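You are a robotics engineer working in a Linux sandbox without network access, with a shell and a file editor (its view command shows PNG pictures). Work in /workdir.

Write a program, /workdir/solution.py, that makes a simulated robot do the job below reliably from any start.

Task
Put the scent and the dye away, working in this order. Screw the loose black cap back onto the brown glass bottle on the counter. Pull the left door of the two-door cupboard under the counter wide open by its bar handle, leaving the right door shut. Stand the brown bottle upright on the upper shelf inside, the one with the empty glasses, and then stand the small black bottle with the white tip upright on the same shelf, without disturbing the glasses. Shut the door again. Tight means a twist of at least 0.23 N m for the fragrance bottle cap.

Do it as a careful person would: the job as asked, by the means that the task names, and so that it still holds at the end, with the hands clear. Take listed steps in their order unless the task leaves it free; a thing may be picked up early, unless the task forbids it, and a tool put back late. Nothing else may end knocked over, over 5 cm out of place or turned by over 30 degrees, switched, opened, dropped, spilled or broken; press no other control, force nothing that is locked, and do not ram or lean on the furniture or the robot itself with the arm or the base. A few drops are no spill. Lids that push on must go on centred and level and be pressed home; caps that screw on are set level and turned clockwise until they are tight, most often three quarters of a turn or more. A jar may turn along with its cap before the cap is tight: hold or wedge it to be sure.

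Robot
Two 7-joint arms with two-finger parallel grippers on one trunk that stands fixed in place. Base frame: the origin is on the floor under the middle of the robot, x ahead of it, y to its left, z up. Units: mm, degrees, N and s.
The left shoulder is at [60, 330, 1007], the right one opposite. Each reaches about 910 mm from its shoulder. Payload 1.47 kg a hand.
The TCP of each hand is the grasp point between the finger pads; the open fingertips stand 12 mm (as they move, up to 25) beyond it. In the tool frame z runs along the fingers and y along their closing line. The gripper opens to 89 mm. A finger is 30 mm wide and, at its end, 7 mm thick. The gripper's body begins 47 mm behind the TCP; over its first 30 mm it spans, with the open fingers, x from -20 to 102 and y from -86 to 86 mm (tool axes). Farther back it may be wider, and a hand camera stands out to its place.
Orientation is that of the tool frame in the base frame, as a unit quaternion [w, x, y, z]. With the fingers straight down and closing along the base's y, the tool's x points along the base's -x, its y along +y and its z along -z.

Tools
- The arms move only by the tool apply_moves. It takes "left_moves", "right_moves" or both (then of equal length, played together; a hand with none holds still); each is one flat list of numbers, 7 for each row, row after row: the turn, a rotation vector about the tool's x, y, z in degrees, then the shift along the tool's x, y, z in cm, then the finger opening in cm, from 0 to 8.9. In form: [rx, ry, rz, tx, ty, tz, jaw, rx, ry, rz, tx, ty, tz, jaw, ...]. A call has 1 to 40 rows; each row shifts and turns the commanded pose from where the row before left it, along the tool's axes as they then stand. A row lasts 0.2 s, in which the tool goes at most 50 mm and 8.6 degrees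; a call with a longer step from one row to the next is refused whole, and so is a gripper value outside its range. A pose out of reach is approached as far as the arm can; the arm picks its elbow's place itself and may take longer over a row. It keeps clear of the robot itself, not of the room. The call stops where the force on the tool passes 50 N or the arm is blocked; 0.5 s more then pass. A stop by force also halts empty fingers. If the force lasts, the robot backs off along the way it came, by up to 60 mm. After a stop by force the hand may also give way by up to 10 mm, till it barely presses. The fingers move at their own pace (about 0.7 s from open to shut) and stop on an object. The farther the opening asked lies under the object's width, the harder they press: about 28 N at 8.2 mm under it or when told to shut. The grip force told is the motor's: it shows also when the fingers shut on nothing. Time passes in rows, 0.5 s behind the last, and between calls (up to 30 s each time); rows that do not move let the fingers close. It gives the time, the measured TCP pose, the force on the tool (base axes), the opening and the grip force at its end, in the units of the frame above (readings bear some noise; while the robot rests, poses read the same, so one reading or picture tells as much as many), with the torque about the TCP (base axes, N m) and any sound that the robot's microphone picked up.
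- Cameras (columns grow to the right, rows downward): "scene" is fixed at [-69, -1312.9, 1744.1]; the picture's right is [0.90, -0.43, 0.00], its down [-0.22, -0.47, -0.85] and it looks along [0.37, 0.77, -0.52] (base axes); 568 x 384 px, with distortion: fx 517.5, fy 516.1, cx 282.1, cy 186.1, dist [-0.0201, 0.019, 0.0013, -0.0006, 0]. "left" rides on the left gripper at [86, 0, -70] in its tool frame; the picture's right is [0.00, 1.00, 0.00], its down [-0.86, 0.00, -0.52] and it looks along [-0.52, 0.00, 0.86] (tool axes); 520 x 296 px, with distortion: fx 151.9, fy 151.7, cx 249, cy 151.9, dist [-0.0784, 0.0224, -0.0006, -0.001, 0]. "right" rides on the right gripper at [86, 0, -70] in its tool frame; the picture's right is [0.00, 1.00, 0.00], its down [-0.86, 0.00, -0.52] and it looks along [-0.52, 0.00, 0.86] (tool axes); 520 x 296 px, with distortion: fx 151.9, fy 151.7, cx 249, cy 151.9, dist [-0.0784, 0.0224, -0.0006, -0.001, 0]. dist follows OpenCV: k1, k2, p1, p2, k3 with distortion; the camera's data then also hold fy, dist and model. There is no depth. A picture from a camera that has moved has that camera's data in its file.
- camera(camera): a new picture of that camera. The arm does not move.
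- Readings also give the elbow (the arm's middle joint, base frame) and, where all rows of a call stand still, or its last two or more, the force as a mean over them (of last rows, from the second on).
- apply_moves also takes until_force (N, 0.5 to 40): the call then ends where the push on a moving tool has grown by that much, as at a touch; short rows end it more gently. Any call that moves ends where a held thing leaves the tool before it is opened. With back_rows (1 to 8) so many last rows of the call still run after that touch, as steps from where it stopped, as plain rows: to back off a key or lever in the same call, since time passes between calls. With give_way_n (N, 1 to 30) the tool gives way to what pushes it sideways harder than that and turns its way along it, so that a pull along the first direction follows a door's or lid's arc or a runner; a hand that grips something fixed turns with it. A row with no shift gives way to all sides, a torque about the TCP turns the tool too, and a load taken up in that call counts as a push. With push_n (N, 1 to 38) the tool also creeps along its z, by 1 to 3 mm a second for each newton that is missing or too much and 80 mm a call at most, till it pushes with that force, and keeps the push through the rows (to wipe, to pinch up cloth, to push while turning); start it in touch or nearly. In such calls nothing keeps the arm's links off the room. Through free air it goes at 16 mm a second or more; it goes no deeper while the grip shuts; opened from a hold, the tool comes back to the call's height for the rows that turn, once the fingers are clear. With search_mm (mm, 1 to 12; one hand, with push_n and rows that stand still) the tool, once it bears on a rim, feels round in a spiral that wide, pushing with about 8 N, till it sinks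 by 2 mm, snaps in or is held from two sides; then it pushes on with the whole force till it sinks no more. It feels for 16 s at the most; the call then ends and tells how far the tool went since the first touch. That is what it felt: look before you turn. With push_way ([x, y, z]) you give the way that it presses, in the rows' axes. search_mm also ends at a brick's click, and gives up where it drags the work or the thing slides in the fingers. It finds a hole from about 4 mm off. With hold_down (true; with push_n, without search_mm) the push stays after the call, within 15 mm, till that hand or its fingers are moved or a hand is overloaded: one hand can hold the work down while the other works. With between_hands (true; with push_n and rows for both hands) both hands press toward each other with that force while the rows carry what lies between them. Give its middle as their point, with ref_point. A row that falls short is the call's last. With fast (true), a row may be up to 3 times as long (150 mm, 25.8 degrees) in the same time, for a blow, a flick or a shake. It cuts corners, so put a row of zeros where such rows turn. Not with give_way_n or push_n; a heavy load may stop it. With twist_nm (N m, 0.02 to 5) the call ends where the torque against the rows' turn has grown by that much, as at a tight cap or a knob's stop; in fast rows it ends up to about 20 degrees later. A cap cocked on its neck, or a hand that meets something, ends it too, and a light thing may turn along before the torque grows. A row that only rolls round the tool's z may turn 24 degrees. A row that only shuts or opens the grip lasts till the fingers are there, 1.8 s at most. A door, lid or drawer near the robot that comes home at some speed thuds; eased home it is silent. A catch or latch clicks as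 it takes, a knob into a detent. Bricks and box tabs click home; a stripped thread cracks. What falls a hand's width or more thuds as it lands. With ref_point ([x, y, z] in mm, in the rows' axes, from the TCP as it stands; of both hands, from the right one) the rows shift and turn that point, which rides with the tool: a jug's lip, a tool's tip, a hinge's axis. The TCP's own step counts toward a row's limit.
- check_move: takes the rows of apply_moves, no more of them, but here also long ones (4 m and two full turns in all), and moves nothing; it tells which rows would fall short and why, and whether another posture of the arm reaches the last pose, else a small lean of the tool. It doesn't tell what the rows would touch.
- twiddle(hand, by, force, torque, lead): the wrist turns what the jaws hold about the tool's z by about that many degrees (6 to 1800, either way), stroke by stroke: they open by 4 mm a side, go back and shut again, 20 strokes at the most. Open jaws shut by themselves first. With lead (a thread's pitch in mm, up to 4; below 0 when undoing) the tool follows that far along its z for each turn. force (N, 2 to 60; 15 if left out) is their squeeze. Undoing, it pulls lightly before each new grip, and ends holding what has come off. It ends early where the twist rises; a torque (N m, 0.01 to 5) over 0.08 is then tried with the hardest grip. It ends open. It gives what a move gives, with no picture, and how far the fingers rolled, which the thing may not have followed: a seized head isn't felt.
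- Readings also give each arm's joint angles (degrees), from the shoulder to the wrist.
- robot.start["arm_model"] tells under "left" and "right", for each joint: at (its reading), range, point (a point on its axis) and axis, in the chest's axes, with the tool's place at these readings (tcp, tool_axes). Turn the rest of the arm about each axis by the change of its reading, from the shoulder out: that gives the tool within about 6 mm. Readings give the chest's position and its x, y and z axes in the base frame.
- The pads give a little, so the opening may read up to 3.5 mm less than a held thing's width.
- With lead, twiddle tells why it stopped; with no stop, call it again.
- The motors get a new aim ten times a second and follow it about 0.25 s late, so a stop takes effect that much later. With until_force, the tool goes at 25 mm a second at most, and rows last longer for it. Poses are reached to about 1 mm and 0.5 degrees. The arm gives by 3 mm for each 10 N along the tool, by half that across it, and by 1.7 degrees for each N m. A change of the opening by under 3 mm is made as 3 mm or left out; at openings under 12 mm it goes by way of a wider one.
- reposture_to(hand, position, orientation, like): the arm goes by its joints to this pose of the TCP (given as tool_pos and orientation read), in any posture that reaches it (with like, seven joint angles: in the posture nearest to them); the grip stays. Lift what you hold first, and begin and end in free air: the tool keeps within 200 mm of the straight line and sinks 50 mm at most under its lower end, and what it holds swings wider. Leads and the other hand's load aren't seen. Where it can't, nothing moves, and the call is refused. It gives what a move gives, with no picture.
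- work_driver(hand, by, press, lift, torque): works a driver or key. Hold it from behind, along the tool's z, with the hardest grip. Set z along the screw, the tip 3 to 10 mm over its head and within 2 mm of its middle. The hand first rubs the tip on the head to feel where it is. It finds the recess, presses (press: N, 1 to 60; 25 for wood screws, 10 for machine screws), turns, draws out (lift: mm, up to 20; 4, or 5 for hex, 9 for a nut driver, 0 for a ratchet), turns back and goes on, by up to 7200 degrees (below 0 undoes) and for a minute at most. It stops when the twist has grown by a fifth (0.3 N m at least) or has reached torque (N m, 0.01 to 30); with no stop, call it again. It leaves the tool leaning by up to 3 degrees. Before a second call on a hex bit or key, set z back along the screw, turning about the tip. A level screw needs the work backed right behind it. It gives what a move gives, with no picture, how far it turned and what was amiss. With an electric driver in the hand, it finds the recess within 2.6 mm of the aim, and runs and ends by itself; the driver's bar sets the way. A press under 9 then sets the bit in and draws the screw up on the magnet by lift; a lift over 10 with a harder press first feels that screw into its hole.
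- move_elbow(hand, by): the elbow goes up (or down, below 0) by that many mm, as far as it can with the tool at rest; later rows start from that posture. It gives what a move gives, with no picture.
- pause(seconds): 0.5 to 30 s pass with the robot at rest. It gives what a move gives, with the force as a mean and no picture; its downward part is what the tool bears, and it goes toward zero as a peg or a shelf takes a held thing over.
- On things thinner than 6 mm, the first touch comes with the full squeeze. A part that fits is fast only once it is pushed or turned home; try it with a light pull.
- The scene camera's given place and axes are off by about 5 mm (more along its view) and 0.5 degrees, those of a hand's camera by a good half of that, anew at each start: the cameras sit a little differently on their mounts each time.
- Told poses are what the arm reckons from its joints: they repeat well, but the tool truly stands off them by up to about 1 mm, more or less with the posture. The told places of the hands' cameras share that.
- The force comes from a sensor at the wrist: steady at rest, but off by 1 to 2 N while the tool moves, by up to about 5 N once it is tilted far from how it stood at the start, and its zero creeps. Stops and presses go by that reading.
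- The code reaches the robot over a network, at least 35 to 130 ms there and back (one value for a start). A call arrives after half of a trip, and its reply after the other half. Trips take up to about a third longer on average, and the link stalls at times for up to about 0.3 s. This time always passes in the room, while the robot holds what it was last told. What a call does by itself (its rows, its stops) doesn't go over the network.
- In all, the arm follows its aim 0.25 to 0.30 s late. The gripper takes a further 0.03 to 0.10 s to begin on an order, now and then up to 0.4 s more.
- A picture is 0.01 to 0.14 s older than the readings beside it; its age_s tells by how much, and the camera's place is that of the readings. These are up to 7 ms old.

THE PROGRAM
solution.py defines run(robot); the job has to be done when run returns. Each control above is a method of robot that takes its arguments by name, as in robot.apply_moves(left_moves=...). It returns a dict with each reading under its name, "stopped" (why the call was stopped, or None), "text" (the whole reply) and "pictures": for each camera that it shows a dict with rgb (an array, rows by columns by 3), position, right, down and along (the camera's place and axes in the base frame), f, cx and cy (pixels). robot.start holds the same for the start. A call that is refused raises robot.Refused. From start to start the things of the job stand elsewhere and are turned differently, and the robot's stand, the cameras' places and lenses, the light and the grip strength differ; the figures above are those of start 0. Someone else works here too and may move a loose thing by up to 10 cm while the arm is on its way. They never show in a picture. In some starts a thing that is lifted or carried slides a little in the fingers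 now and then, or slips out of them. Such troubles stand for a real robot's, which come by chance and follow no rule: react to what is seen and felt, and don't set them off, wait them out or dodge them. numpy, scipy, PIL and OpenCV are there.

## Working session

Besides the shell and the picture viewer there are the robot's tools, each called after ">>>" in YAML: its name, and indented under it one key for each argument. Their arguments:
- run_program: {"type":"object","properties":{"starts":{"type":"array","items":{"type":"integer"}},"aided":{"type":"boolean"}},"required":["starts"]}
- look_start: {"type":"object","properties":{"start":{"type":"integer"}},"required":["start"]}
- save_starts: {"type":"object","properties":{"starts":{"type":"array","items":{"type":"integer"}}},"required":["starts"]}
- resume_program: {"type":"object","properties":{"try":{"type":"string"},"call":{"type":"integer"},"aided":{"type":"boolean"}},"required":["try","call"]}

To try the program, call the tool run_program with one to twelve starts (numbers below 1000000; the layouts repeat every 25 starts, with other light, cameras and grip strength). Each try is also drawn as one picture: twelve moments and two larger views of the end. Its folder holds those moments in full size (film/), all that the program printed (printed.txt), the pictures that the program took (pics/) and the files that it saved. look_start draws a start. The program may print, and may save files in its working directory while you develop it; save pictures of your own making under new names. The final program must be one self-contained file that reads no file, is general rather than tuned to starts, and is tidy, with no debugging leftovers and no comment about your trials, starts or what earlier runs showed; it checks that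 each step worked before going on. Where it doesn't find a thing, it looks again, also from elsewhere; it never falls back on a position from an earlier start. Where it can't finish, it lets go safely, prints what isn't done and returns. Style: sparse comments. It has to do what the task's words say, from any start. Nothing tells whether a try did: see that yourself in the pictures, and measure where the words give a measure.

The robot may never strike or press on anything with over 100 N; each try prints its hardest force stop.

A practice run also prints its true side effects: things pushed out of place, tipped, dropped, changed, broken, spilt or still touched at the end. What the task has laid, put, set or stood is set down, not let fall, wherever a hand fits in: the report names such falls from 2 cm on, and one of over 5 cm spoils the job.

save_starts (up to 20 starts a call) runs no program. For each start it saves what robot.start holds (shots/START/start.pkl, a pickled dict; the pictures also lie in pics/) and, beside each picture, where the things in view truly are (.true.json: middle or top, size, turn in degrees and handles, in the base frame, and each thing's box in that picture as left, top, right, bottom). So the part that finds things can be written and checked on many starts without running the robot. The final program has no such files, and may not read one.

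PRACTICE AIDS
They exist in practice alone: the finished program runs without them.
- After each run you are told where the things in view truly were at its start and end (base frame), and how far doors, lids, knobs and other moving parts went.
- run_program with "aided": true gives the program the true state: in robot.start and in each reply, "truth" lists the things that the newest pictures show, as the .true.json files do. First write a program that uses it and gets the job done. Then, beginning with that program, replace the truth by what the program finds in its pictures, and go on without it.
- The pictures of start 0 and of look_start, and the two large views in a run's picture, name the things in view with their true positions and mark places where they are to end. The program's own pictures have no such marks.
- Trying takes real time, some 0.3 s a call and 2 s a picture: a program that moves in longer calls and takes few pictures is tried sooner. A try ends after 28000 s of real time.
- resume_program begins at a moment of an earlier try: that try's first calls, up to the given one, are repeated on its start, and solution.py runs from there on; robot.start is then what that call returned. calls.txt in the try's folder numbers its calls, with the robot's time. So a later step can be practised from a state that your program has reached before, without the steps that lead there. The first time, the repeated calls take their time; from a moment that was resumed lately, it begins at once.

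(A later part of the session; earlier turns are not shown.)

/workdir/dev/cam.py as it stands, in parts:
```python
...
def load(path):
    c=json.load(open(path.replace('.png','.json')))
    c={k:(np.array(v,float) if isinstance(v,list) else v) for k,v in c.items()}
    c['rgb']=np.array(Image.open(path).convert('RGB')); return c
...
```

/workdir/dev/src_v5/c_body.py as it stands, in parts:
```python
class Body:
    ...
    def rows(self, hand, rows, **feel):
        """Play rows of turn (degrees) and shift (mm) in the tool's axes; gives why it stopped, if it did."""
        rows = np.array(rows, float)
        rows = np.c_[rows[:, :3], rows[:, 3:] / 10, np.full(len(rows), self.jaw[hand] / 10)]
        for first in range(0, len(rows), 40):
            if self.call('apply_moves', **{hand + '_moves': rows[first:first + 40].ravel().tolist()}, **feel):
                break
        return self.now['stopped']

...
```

View /workdir/runs/047_start212/film.png

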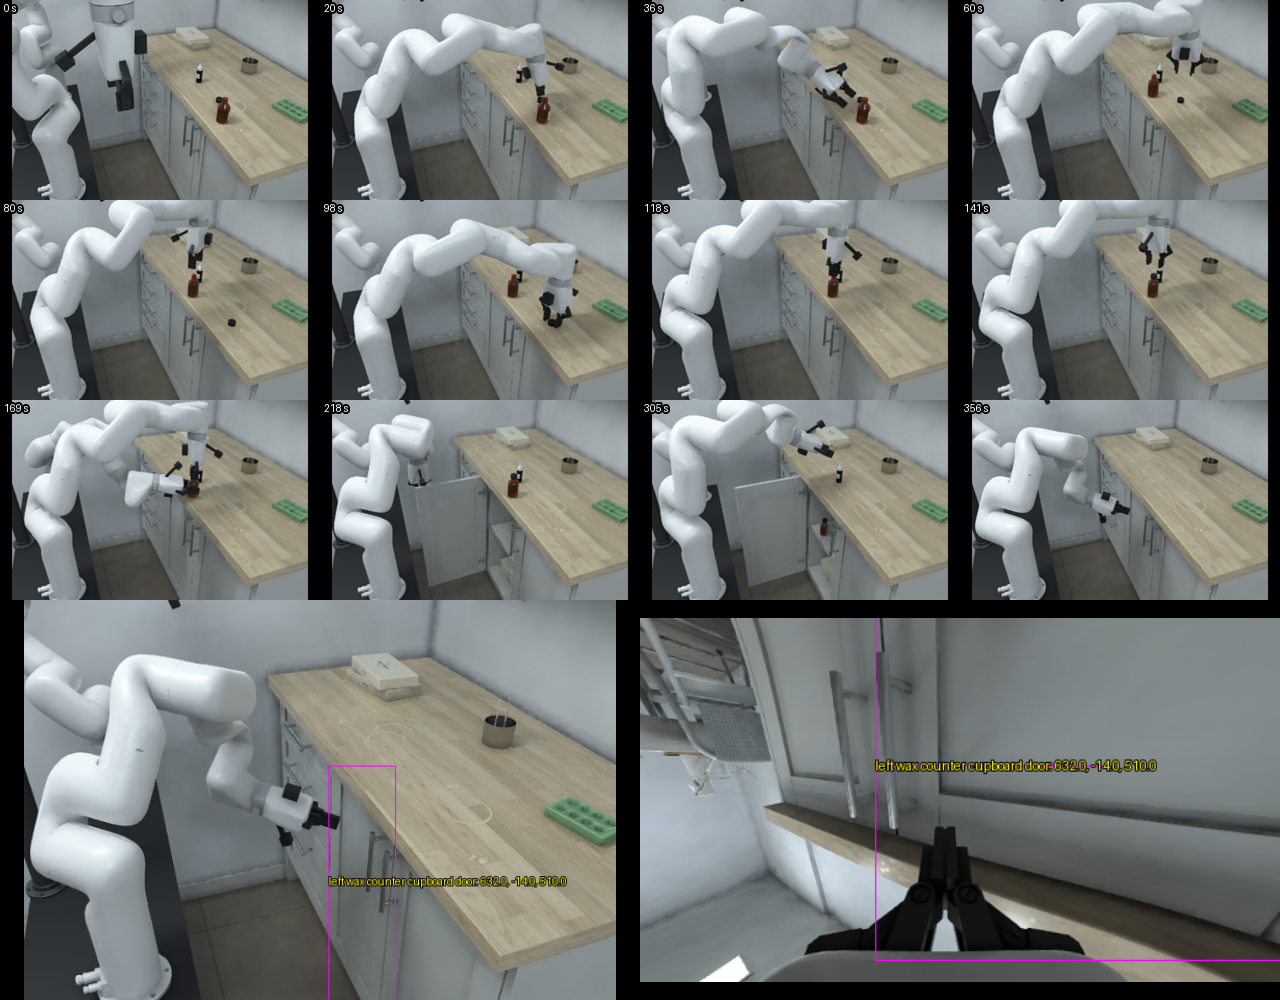

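```bash
cd /workdir; python3 - <<'E'
import json,glob
for s in (11,20):
    T={}
    for f in glob.glob(f'shots/{s}/pics/*.true.json'):
        for t in json.load(open(f))['things']: T.setdefault(t['name'],t)
    print(s,[(n,t['centre'],t.get('yaw')) for n,t in T.items() if 'mould' in n or 'fragr' in n or 'dye' in n])
E
ls runs/047_start220/film runs/046_start211/film | head -40
```

```text
11 [('lemon fragrance bottle', [791.0, -137.0, 960.0], 166.0), ('dye bottle', [660.0, 166.0, 954.0], -90.0)]
20 [('lemon fragrance bottle', [646.0, -44.0, 960.0], -45.0), ('dye bottle', [623.0, 30.0, 954.0], -90.0)]
runs/046_start211/film:
00_0s.png
01_22s.png
02_45s.png
03_63s.png
04_83s.png
05_100s.png
06_115s.png
07_137s.png
08_173s.png
09_229s.png
10_306s.png
11_361s.png

runs/047_start220/film:
00_0s.png
01_20s.png
02_40s.png
03_60s.png
04_78s.png
05_97s.png
06_126s.png
07_151s.png
08_187s.png
09_222s.png
10_314s.png
11_365s.png
```

View /workdir/runs/047_start220/film.png

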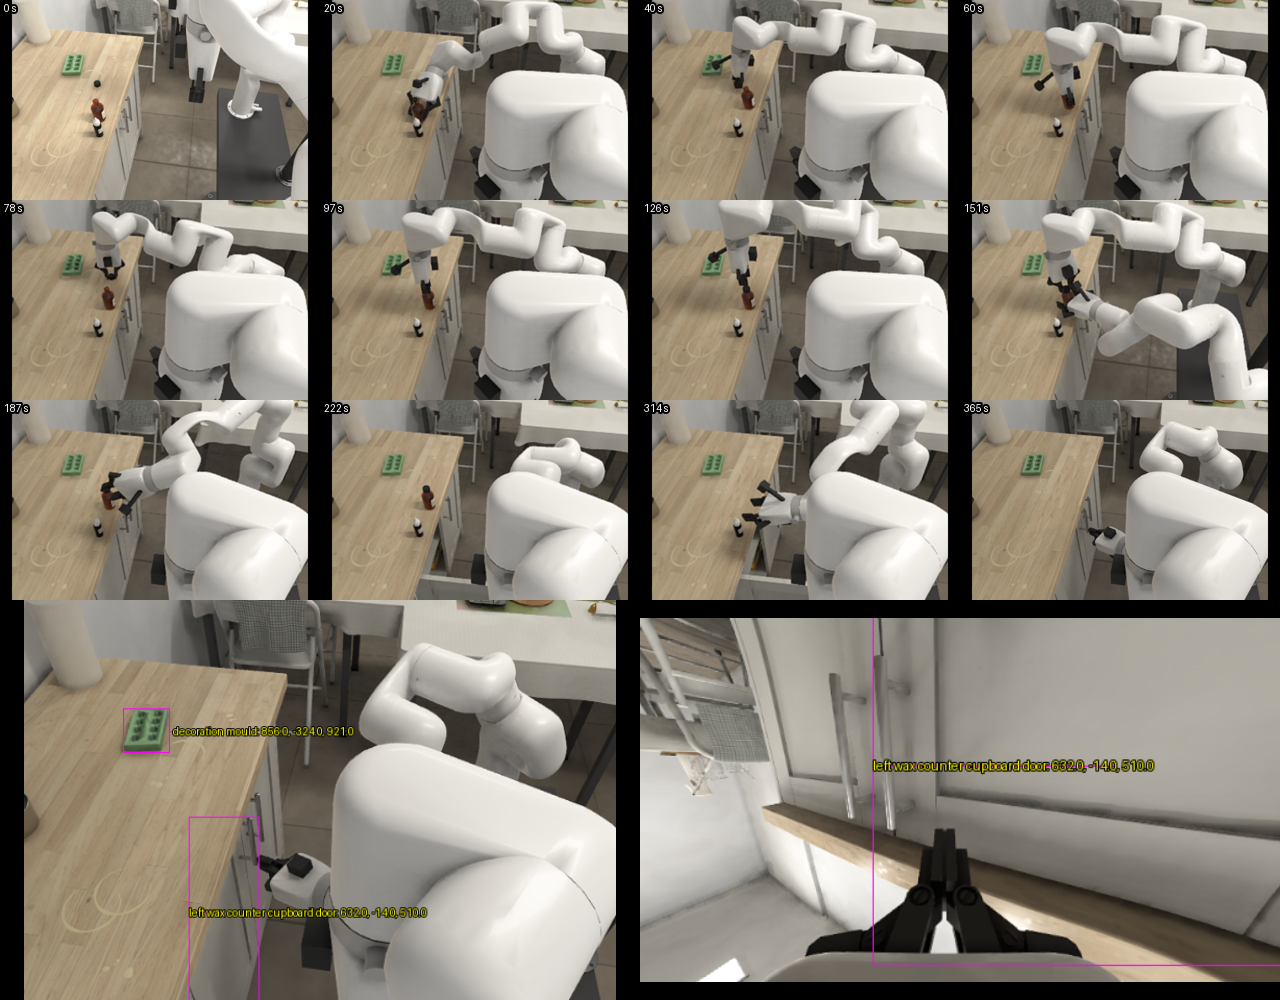

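```bash
cd /workdir; python3 - <<'E'
import cv2,glob,numpy as np
rows=[]
for d in ('runs/047_start220','runs/046_start211'):
    F=sorted(glob.glob(d+'/film/*.png')); ims=[cv2.imread(f) for f in F]
    out=[]
    def cen(im):
        b,g,r=im.astype(int).transpose(2,0,1); m=((g-r>12)&(g-b>12)).astype(np.uint8)
        n,l,st,c=cv2.connectedComponentsWithStats(m); 
        return st,c
    st,c=cen(ims[0]); i=1+np.argmax(st[1:,4]); x,y=c[i].astype(int)
    for f,im in zip(F,ims):
        st,c=cen(im); j=1+np.argmin(np.linalg.norm(c[1:]-(x,y),axis=1)+100*(st[1:,4]<50)) if len(c)>1 else 0
        out.append(f"{f.split('_')[-1][:-4]}:{c[j][0]:.1f},{c[j][1]:.1f}/{st[j,4]}")
    print(d,ims[0].shape,*out)
    rows.append(np.hstack([cv2.resize(ims[k][max(y-50,0):max(y-50,0)+100,max(x-60,0):max(x-60,0)+120],(300,250),interpolation=cv2.INTER_CUBIC) for k in (0,1,2,11)]))
cv2.imwrite('dev/a.png',np.vstack(rows))
E
grep -l "mould" runs/*/printed.txt | head; grep -rl "decoration mould" shots/*/pics/*.json | head
```

```text
runs/047_start220 (400, 640, 3) 0s:146.1,129.6/1523 20s:146.2,129.3/1490 40s:143.8,129.6/1154 60s:146.2,129.3/1490 78s:146.0,129.2/1451 97s:143.7,125.7/1083 126s:146.1,132.7/1194 151s:146.2,129.4/1489 187s:146.2,129.3/1492 222s:146.2,129.3/1491 314s:146.2,129.4/1492 365s:146.1,129.5/1516
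runs/046_start211 (400, 640, 3) 0s:466.2,169.5/1208 22s:466.9,169.5/1145 45s:466.0,169.4/1175 63s:468.9,169.9/1054 83s:465.9,169.3/1180 100s:465.9,169.4/1181 115s:466.0,169.4/1178 137s:466.0,169.4/1178 173s:465.8,169.3/1190 229s:465.8,169.3/1195 306s:465.8,169.3/1191 361s:466.1,169.5/1219
runs/004_start0/printed.txt
```

View /workdir/dev/a.png

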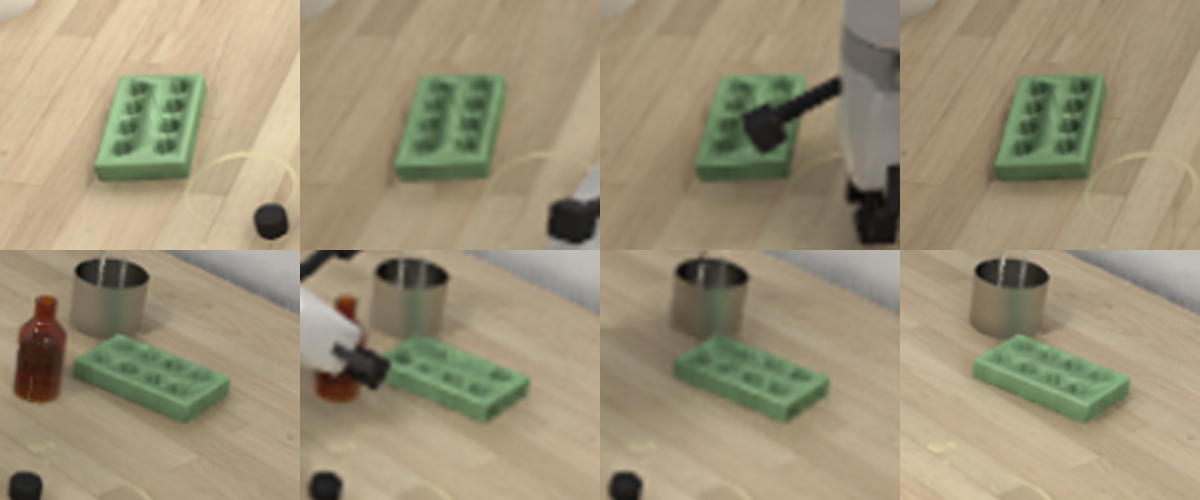

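```bash
cd /workdir; cat > dev/shelf.py <<'E'
import cv2,glob,sys,numpy as np
ims=[]
for d in sys.argv[1:]:
    f=sorted(glob.glob(d+'/pics/*.png'))[-1]; im=cv2.imread(f)
    im=np.clip(im.astype(float)*1.35,0,255).astype(np.uint8)
    im=cv2.resize(im[10:250,110:390],(420,360),interpolation=cv2.INTER_CUBIC)
    cv2.putText(im,d.split('start')[1],(5,22),0,.7,(0,255,255),2); ims.append(im)
while len(ims)%4: ims.append(ims[0]*0)
cv2.imwrite('dev/a.png',np.vstack([np.hstack(ims[i:i+4]) for i in range(0,len(ims),4)]))
E
python3 dev/shelf.py runs/047_start*
```

```text
(no output)
```

View /workdir/dev/a.png

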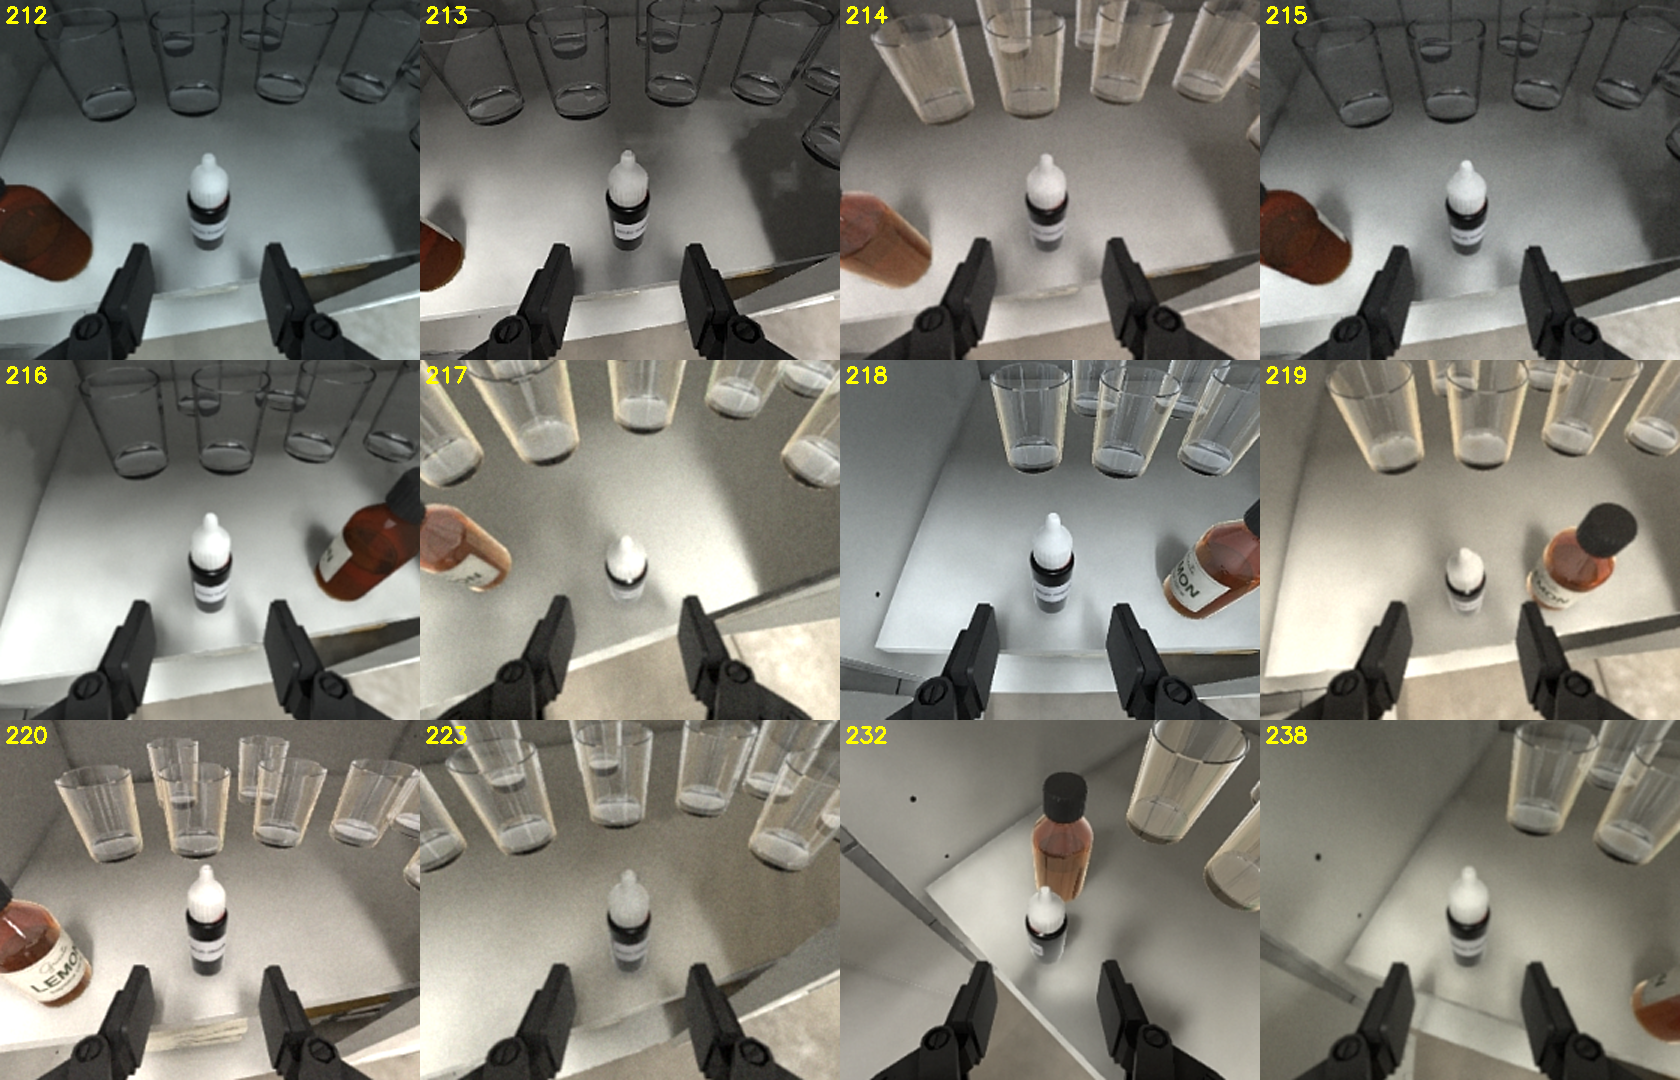

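>>> run_program:
  starts: [221,222,224,225,226,227,228,229,230,231,233,234]

```text
start 221: the program ran to its end; ended at 347 s after 151 calls; force stops 0; side effects: none; picture: runs/048_start221/film.png
truly, at the start (base frame, mm): lemon fragrance bottle middle [647.0, 126.0, 960.0], turned -133.0 degrees; left wax counter cupboard door middle [582.0, 136.0, 510.0], turned to 0.0 degrees (shut 0.0, open 94.0); dye bottle middle [709.0, 180.0, 954.0], turned -90.0 degrees
truly, at the end (base frame, mm): lemon fragrance bottle middle [680.0, 53.0, 569.0], turned -90.0 degrees; left wax counter cupboard door middle [582.0, 136.0, 510.0], turned to -0.0 degrees (shut 0.0, open 94.0); dye bottle middle [651.0, 133.0, 564.0], turned -88.0 degrees; dropper cap middle [651.0, 133.0, 599.0], turned -88.0 degrees
truly, parts that move: left wax counter cupboard door turns from 0 (shut) to 94 (open) degrees: 0 at the start, 0 to 81.8 on the way, -0 at the end; right wax counter cupboard door turns from 0 (shut) to 94 (open) degrees: 0 at the start, 0 to 0 on the way, 0 at the end; top wax counter drawer slides from 0 (shut) to 475 (open) mm: 0 at the start, 0 to 0 on the way, 0 at the end
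Done.

start 222: the program ran to its end; ended at 338 s after 148 calls; force stops 0; side effects: none; picture: runs/048_start222/film.png
truly, at the start (base frame, mm): lemon fragrance bottle middle [656.0, -84.0, 960.0], turned 147.0 degrees; left wax counter cupboard door middle [582.0, -63.0, 510.0], turned to 0.0 degrees (shut 0.0, open 94.0); dye bottle middle [553.0, -20.0, 954.0], turned -90.0 degrees; dropper cap middle [553.0, -20.0, 989.0], turned -90.0 degrees; fragrance bottle cap middle [660.0, -270.0, 919.0], turned -90.0 degrees
truly, at the end (base frame, mm): lemon fragrance bottle middle [681.0, 12.0, 569.0], turned 100.0 degrees; left wax counter cupboard door middle [582.0, -63.0, 510.0], turned to -0.0 degrees (shut 0.0, open 94.0); dye bottle middle [647.0, -106.0, 564.0], turned -81.0 degrees; dropper cap middle [647.0, -106.0, 599.0], turned -81.0 degrees; fragrance bottle cap middle [681.0, 12.0, 615.0], turned -125.0 degrees; decoration mould middle [786.0, -374.0, 921.0], turned -78.0 degrees
truly, parts that move: left wax counter cupboard door turns from 0 (shut) to 94 (open) degrees: 0 at the start, 0 to 88.5 on the way, -0 at the end; right wax counter cupboard door turns from 0 (shut) to 94 (open) degrees: 0 at the start, 0 to 0 on the way, 0 at the end; second wax counter drawer slides from 0 (shut) to 475 (open) mm: 0 at the start, 0 to 0 on the way, 0 at the end; third wax counter drawer slides from 0 (shut) to 475 (open) mm: 0 at the start, 0 to 0 on the way, 0 at the end; top wax counter drawer slides from 0 (shut) to 475 (open) mm: 0 at the start, 0 to 0 on the way, 0 at the end
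Done.

start 224: the program ran to its end; ended at 356 s after 155 calls; force stops 0; side effects: none; picture: runs/048_start224/film.png
truly, at the start (base frame, mm): lemon fragrance bottle middle [701.0, -83.0, 960.0], turned 39.0 degrees; left wax counter cupboard door middle [632.0, -13.0, 510.0], turned to 0.0 degrees (shut 0.0, open 94.0); dye bottle middle [649.0, 30.0, 954.0], turned -90.0 degrees; dropper cap middle [649.0, 30.0, 989.0], turned -90.0 degrees
truly, at the end (base frame, mm): lemon fragrance bottle middle [698.0, -138.0, 569.0], turned 51.0 degrees; left wax counter cupboard door middle [632.0, -13.0, 510.0], turned to -0.0 degrees (shut 0.0, open 94.0); dye bottle middle [698.0, 22.0, 564.0], turned -73.0 degrees; fragrance bottle cap middle [698.0, -138.0, 615.0], turned -80.0 degrees; dropper cap middle [698.0, 22.0, 599.0], turned -73.0 degrees
truly, parts that move: left wax counter cupboard door turns from 0 (shut) to 94 (open) degrees: 0 at the start, 0 to 87.7 on the way, -0 at the end; right wax counter cupboard door turns from 0 (shut) to 94 (open) degrees: 0 at the start, 0 to 0 on the way, 0 at the end; second wax counter drawer slides from 0 (shut) to 475 (open) mm: 0 at the start, 0 to 0 on the way, 0 at the end; third wax counter drawer slides from 0 (shut) to 475 (open) mm: 0 at the start, 0 to 0 on the way, 0 at the end
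Done.

start 225: the program ran to its end; ended at 346 s after 144 calls; force stops 0; side effects: none; picture: runs/048_start225/film.png
truly, at the start (base frame, mm): lemon fragrance bottle middle [742.0, -156.0, 960.0], turned 164.0 degrees; left wax counter cupboard door middle [582.0, -64.0, 510.0], turned to 0.0 degrees (shut 0.0, open 94.0); dye bottle middle [605.0, -20.0, 954.0], turned -90.0 degrees; dropper cap middle [605.0, -20.0, 989.0], turned -90.0 degrees
truly, at the end (base frame, mm): lemon fragrance bottle middle [649.0, 14.0, 569.0], turned -126.0 degrees; left wax counter cupboard door middle [582.0, -64.0, 510.0], turned to -0.0 degrees (shut 0.0, open 94.0); dye bottle middle [675.0, -146.0, 564.0], turned -92.0 degrees; fragrance bottle cap middle [649.0, 14.0, 615.0], turned -39.0 degrees; dropper cap middle [675.0, -146.0, 599.0], turned -92.0 degrees
truly, parts that move: left wax counter cupboard door turns from 0 (shut) to 94 (open) degrees: 0 at the start, 0 to 87.8 on the way, -0 at the end; right wax counter cupboard door turns from 0 (shut) to 94 (open) degrees: 0 at the start, 0 to 0 on the way, 0 at the end; top wax counter drawer slides from 0 (shut) to 475 (open) mm: 0 at the start, 0 to 0 on the way, 0 at the end; second wax counter drawer slides from 0 (shut) to 475 (open) mm: 0 at the start, 0 to 0 on the way, 0 at the end; third wax counter drawer slides from 0 (shut) to 475 (open) mm: 0 at the start, 0 to 0 on the way, 0 at the end
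Done.

start 226: the program ran to its end; ended at 330 s after 141 calls; force stops 0; side effects: none; picture: runs/048_start226/film.png
truly, at the start (base frame, mm): lemon fragrance bottle middle [783.0, -77.0, 960.0], turned -123.0 degrees; left wax counter cupboard door middle [632.0, -14.0, 510.0], turned to 0.0 degrees (shut 0.0, open 94.0); dye bottle middle [710.0, 63.0, 954.0], turned -90.0 degrees
truly, at the end (base frame, mm): lemon fragrance bottle middle [697.0, 25.0, 569.0], turned -89.0 degrees; left wax counter cupboard door middle [632.0, -14.0, 510.0], turned to -0.0 degrees (shut 0.0, open 94.0); dye bottle middle [698.0, -97.0, 564.0], turned -110.0 degrees; dropper cap middle [698.0, -97.0, 599.0], turned -110.0 degrees
truly, parts that move: left wax counter cupboard door turns from 0 (shut) to 94 (open) degrees: 0 at the start, 0 to 88 on the way, -0 at the end; right wax counter cupboard door turns from 0 (shut) to 94 (open) degrees: 0 at the start, 0 to 0 on the way, 0 at the end; second wax counter drawer slides from 0 (shut) to 475 (open) mm: 0 at the start, 0 to 0 on the way, 0 at the end; third wax counter drawer slides from 0 (shut) to 475 (open) mm: 0 at the start, 0 to 0 on the way, 0 at the end; top wax counter drawer slides from 0 (shut) to 475 (open) mm: 0 at the start, 0 to 0 on the way, 0 at the end
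Done.

start 227: the program ran to its end; ended at 263 s after 104 calls; force stops 0; side effects: none; picture: runs/048_start227/film.png
truly, at the start (base frame, mm): lemon fragrance bottle middle [565.0, 49.0, 960.0], turned 38.0 degrees; left wax counter cupboard door middle [582.0, 36.0, 510.0], turned to 0.0 degrees (shut 0.0, open 94.0); dye bottle middle [717.0, 80.0, 954.0], turned -90.0 degrees
truly, at the end (base frame, mm): lemon fragrance bottle middle [652.0, -87.0, 569.0], turned 38.0 degrees; left wax counter cupboard door middle [582.0, 36.0, 510.0], turned to -0.0 degrees (shut 0.0, open 94.0); dye bottle middle [653.0, 35.0, 564.0], turned -71.0 degrees; fragrance bottle cap middle [652.0, -87.0, 615.0], turned -80.0 degrees; dropper cap middle [653.0, 35.0, 599.0], turned -71.0 degrees
truly, parts that move: left wax counter cupboard door turns from 0 (shut) to 94 (open) degrees: 0 at the start, 0 to 88.1 on the way, -0 at the end; right wax counter cupboard door turns from 0 (shut) to 94 (open) degrees: 0 at the start, 0 to 0 on the way, 0 at the end; top wax counter drawer slides from 0 (shut) to 475 (open) mm: 0 at the start, 0 to 0 on the way, 0 at the end
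Done.

start 228: the program ran to its end; ended at 336 s after 143 calls; force stops 0; side effects: none; picture: runs/048_start228/film.png
truly, at the start (base frame, mm): lemon fragrance bottle middle [799.0, -125.0, 960.0], turned -23.0 degrees; left wax counter cupboard door middle [632.0, 87.0, 510.0], turned to 0.0 degrees (shut 0.0, open 94.0); dye bottle middle [758.0, 130.0, 954.0], turned -90.0 degrees
truly, at the end (base frame, mm): left wax counter cupboard door middle [632.0, 87.0, 510.0], turned to -0.0 degrees (shut 0.0, open 94.0); dye bottle middle [696.0, 83.0, 564.0], turned -82.0 degrees; dropper cap middle [696.0, 83.0, 599.0], turned -82.0 degrees
truly, parts that move: left wax counter cupboard door turns from 0 (shut) to 94 (open) degrees: 0 at the start, 0 to 88.2 on the way, -0 at the end; right wax counter cupboard door turns from 0 (shut) to 94 (open) degrees: 0 at the start, 0 to 0 on the way, 0 at the end; top wax counter drawer slides from 0 (shut) to 475 (open) mm: 0 at the start, 0 to 0 on the way, 0 at the end
Done.

start 229: the program ran to its end; ended at 320 s after 138 calls; force stops 0; side effects: none; picture: runs/048_start229/film.png
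truly, at the start (base frame, mm): lemon fragrance bottle middle [621.0, -80.0, 960.0], turned 100.0 degrees; left wax counter cupboard door middle [582.0, 37.0, 510.0], turned to 0.0 degrees (shut 0.0, open 94.0); dye bottle middle [716.0, 80.0, 954.0], turned -90.0 degrees
truly, at the end (base frame, mm): lemon fragrance bottle middle [648.0, -87.0, 569.0], turned 77.0 degrees; left wax counter cupboard door middle [582.0, 37.0, 510.0], turned to -0.0 degrees (shut 0.0, open 94.0); dye bottle middle [649.0, 76.0, 564.0], turned -72.0 degrees; dropper cap middle [649.0, 76.0, 599.0], turned -72.0 degrees
truly, parts that move: left wax counter cupboard door turns from 0 (shut) to 94 (open) degrees: 0 at the start, 0 to 88.2 on the way, -0 at the end; right wax counter cupboard door turns from 0 (shut) to 94 (open) degrees: 0 at the start, 0 to 0 on the way, 0 at the end; top wax counter drawer slides from 0 (shut) to 475 (open) mm: 0 at the start, 0 to 0 on the way, 0 at the end; third wax counter drawer slides from 0 (shut) to 475 (open) mm: 0 at the start, 0 to 0 on the way, 0 at the end; second wax counter drawer slides from 0 (shut) to 475 (open) mm: 0 at the start, 0 to 0 on the way, 0 at the end
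Done.

start 230: the program ran to its end; ended at 424 s after 173 calls; force stops 0; side effects: none; picture: runs/048_start230/film.png
truly, at the start (base frame, mm): lemon fragrance bottle middle [794.0, 555.0, 960.0], turned 130.0 degrees; left wax counter cupboard door middle [598.0, 437.0, 510.0], turned to 0.0 degrees (shut 0.0, open 94.0); dye bottle middle [710.0, 611.0, 954.0], turned -45.0 degrees
truly, at the end (base frame, mm): lemon fragrance bottle middle [586.0, 532.0, 569.0], turned 32.0 degrees; left wax counter cupboard door middle [598.0, 437.0, 510.0], turned to -0.0 degrees (shut 0.0, open 94.0); dye bottle middle [668.0, 448.0, 564.0], turned -54.0 degrees; fragrance bottle cap middle [586.0, 532.0, 615.0], turned -81.0 degrees; dropper cap middle [668.0, 448.0, 599.0], turned -54.0 degrees
truly, parts that move: left wax counter cupboard door turns from 0 (shut) to 94 (open) degrees: 0 at the start, 0 to 80.9 on the way, -0 at the end; top wax counter drawer slides from 0 (shut) to 475 (open) mm: 0 at the start, 0 to 0 on the way, 0 at the end; right wax counter cupboard door turns from 0 (shut) to 94 (open) degrees: 0 at the start, 0 to 0 on the way, 0 at the end; second wax counter drawer slides from 0 (shut) to 475 (open) mm: 0 at the start, 0 to 0 on the way, 0 at the end; third wax counter drawer slides from 0 (shut) to 475 (open) mm: 0 at the start, 0 to 0 on the way, 0 at the end
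Done.

start 231: the program ran to its end; ended at 407 s after 173 calls; force stops 0; side effects: none; picture: runs/048_start231/film.png
truly, at the start (base frame, mm): lemon fragrance bottle middle [645.0, -240.0, 960.0], turned -165.0 degrees; left wax counter cupboard door middle [632.0, -14.0, 510.0], turned to 0.0 degrees (shut 0.0, open 94.0); dye bottle middle [710.0, -163.0, 954.0], turned -90.0 degrees
truly, at the end (base frame, mm): lemon fragrance bottle middle [695.0, -142.0, 569.0], turned 166.0 degrees; left wax counter cupboard door middle [632.0, -14.0, 510.0], turned to -0.0 degrees (shut 0.0, open 94.0); fragrance bottle cap middle [695.0, -142.0, 615.0], turned -103.0 degrees
truly, parts that move: left wax counter cupboard door turns from 0 (shut) to 94 (open) degrees: 0 at the start, 0 to 87.9 on the way, -0 at the end; right wax counter cupboard door turns from 0 (shut) to 94 (open) degrees: 0 at the start, 0 to 0 on the way, 0 at the end; third wax counter drawer slides from 0 (shut) to 475 (open) mm: 0 at the start, 0 to 0 on the way, 0 at the end; second wax counter drawer slides from 0 (shut) to 475 (open) mm: 0 at the start, 0 to 0 on the way, 0 at the end
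Done.

start 233: the program ran to its end; ended at 353 s after 152 calls; force stops 0; side effects: none; picture: runs/048_start233/film.png
truly, at the start (base frame, mm): lemon fragrance bottle middle [835.0, 66.0, 960.0], turned 96.0 degrees; left wax counter cupboard door middle [632.0, -64.0, 510.0], turned to 0.0 degrees (shut 0.0, open 94.0); dye bottle middle [747.0, -20.0, 954.0], turned -90.0 degrees
truly, at the end (base frame, mm): lemon fragrance bottle middle [700.0, 15.0, 569.0], turned 75.0 degrees; left wax counter cupboard door middle [632.0, -64.0, 510.0], turned to -0.0 degrees (shut 0.0, open 94.0); dye bottle middle [700.0, -106.0, 564.0], turned -82.0 degrees; dropper cap middle [700.0, -106.0, 599.0], turned -82.0 degrees; fragrance bottle cap middle [700.0, 15.0, 615.0], turned -60.0 degrees
truly, parts that move: left wax counter cupboard door turns from 0 (shut) to 94 (open) degrees: 0 at the start, 0 to 88 on the way, -0 at the end; top wax counter drawer slides from 0 (shut) to 475 (open) mm: 0 at the start, 0 to 0 on the way, 0 at the end; second wax counter drawer slides from 0 (shut) to 475 (open) mm: 0 at the start, 0 to 0 on the way, 0 at the end; right wax counter cupboard door turns from 0 (shut) to 94 (open) degrees: 0 at the start, 0 to 0 on the way, 0 at the end; third wax counter drawer slides from 0 (shut) to 475 (open) mm: 0 at the start, 0 to 0 on the way, 0 at the end
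Done.

start 234: the program ran to its end; ended at 303 s after 125 calls; force stops 0; side effects: none; picture: runs/048_start234/film.png
truly, at the start (base frame, mm): lemon fragrance bottle middle [722.0, -126.0, 960.0], turned 33.0 degrees; left wax counter cupboard door middle [582.0, 36.0, 510.0], turned to 0.0 degrees (shut 0.0, open 94.0); dye bottle middle [611.0, 80.0, 954.0], turned -90.0 degrees; dropper cap middle [611.0, 80.0, 989.0], turned -90.0 degrees; fragrance bottle cap middle [660.0, -170.0, 919.0], turned -90.0 degrees
truly, at the end (base frame, mm): left wax counter cupboard door middle [582.0, 36.0, 510.0], turned to -0.0 degrees (shut 0.0, open 94.0); dye bottle middle [649.0, 33.0, 564.0], turned -65.0 degrees; dropper cap middle [649.0, 33.0, 599.0], turned -65.0 degrees
truly, parts that move: left wax counter cupboard door turns from 0 (shut) to 94 (open) degrees: 0 at the start, 0 to 88.2 on the way, -0 at the end; right wax counter cupboard door turns from 0 (shut) to 94 (open) degrees: 0 at the start, 0 to 0 on the way, 0 at the end
Done.
```

View /workdir/runs/048_start227/film.png

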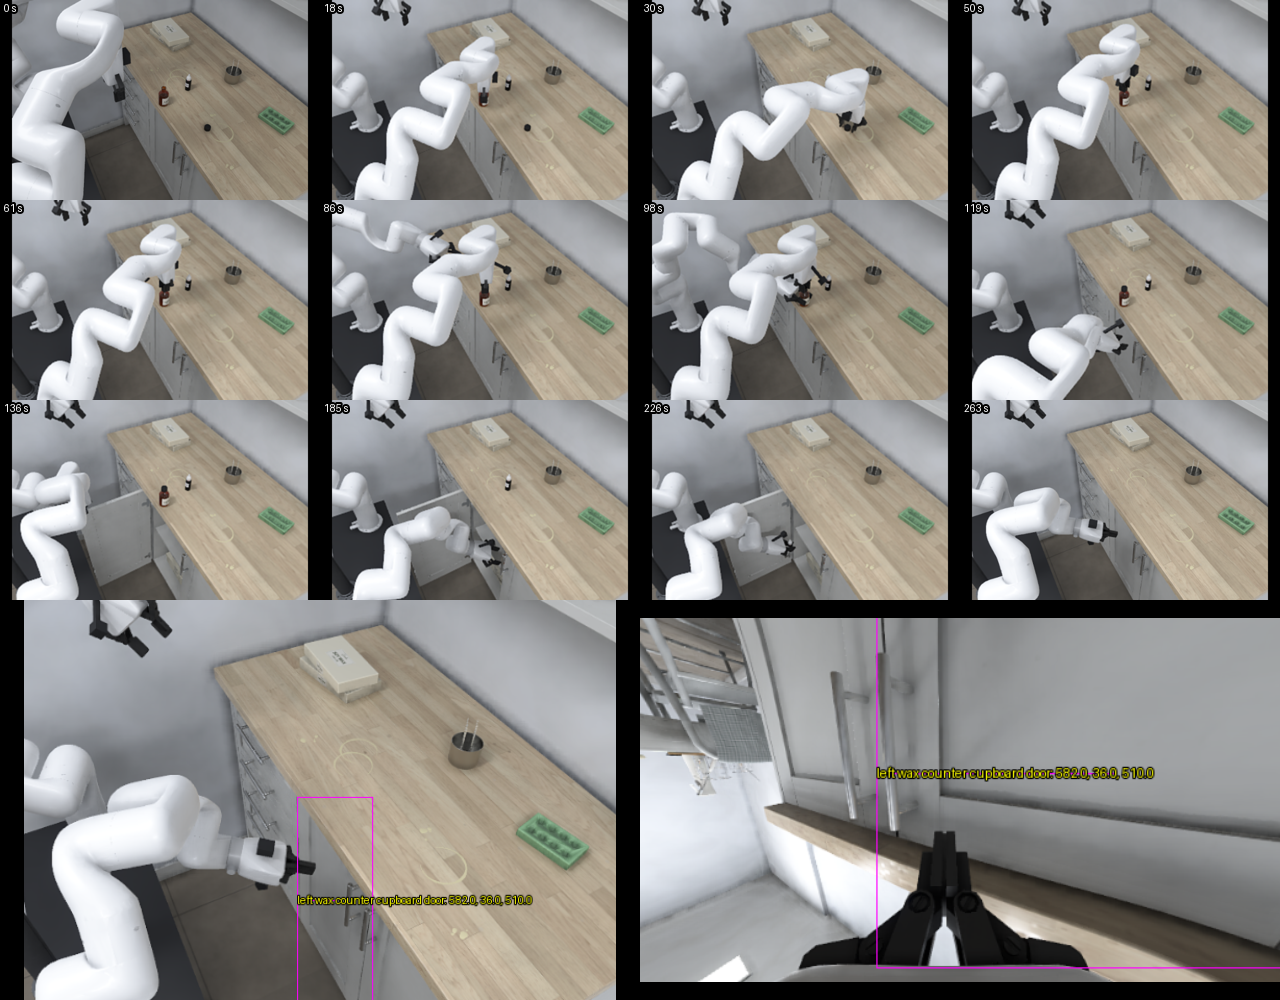

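```bash
cd /workdir; sed -i 's/im\[10:250,110:390\],(420,360)/im[0:270,30:470],(440,270)/' dev/shelf.py; python3 dev/shelf.py runs/048_start*; cut -d' ' -f1,2,4 runs/048_start227/calls.txt | sed -n 1,62p | tr '\n' ';' | sed 's/apply_moves/m/g'
```

```text
1 5.5 m;2 12.6 m;3 12.7 camera;4 15.0 m;5 16.7 m;6 17.9 m;7 19.5 m;8 21.2 m;9 22.3 m;10 23.7 m;11 27.2 m;12 27.3 camera;13 29.6 m;14 30.8 m;15 31.8 m;16 33.4 m;17 34.4 m;18 35.6 m;19 37.2 m;20 43.5 m;21 43.5 camera;22 45.4 m;23 46.5 pause;24 49.7 m;25 51.3 m;26 53.3 m;27 54.8 m;28 55.8 m;29 56.5 m;30 58.5 m;31 60.8 m;32 66.2 m;33 67.6 m;34 68.8 m;35 76.8 m;36 76.9 camera;37 78.9 m;38 85.5 m;39 88.8 m;40 90.5 m;41 91.5 pause;42 92.5 m;43 95.1 m;44 96.5 m;45 97.9 m;46 99.3 m;47 100.3 m;48 102.8 m;49 103.8 m;50 105.0 m;51 111.4 m;52 118.8 m;53 119.1 camera;54 120.0 m;55 122.0 m;56 123.2 m;57 126.9 m;58 128.1 m;59 130.1 m;60 131.3 m;61 136.0 m;62 137.2 m;
```

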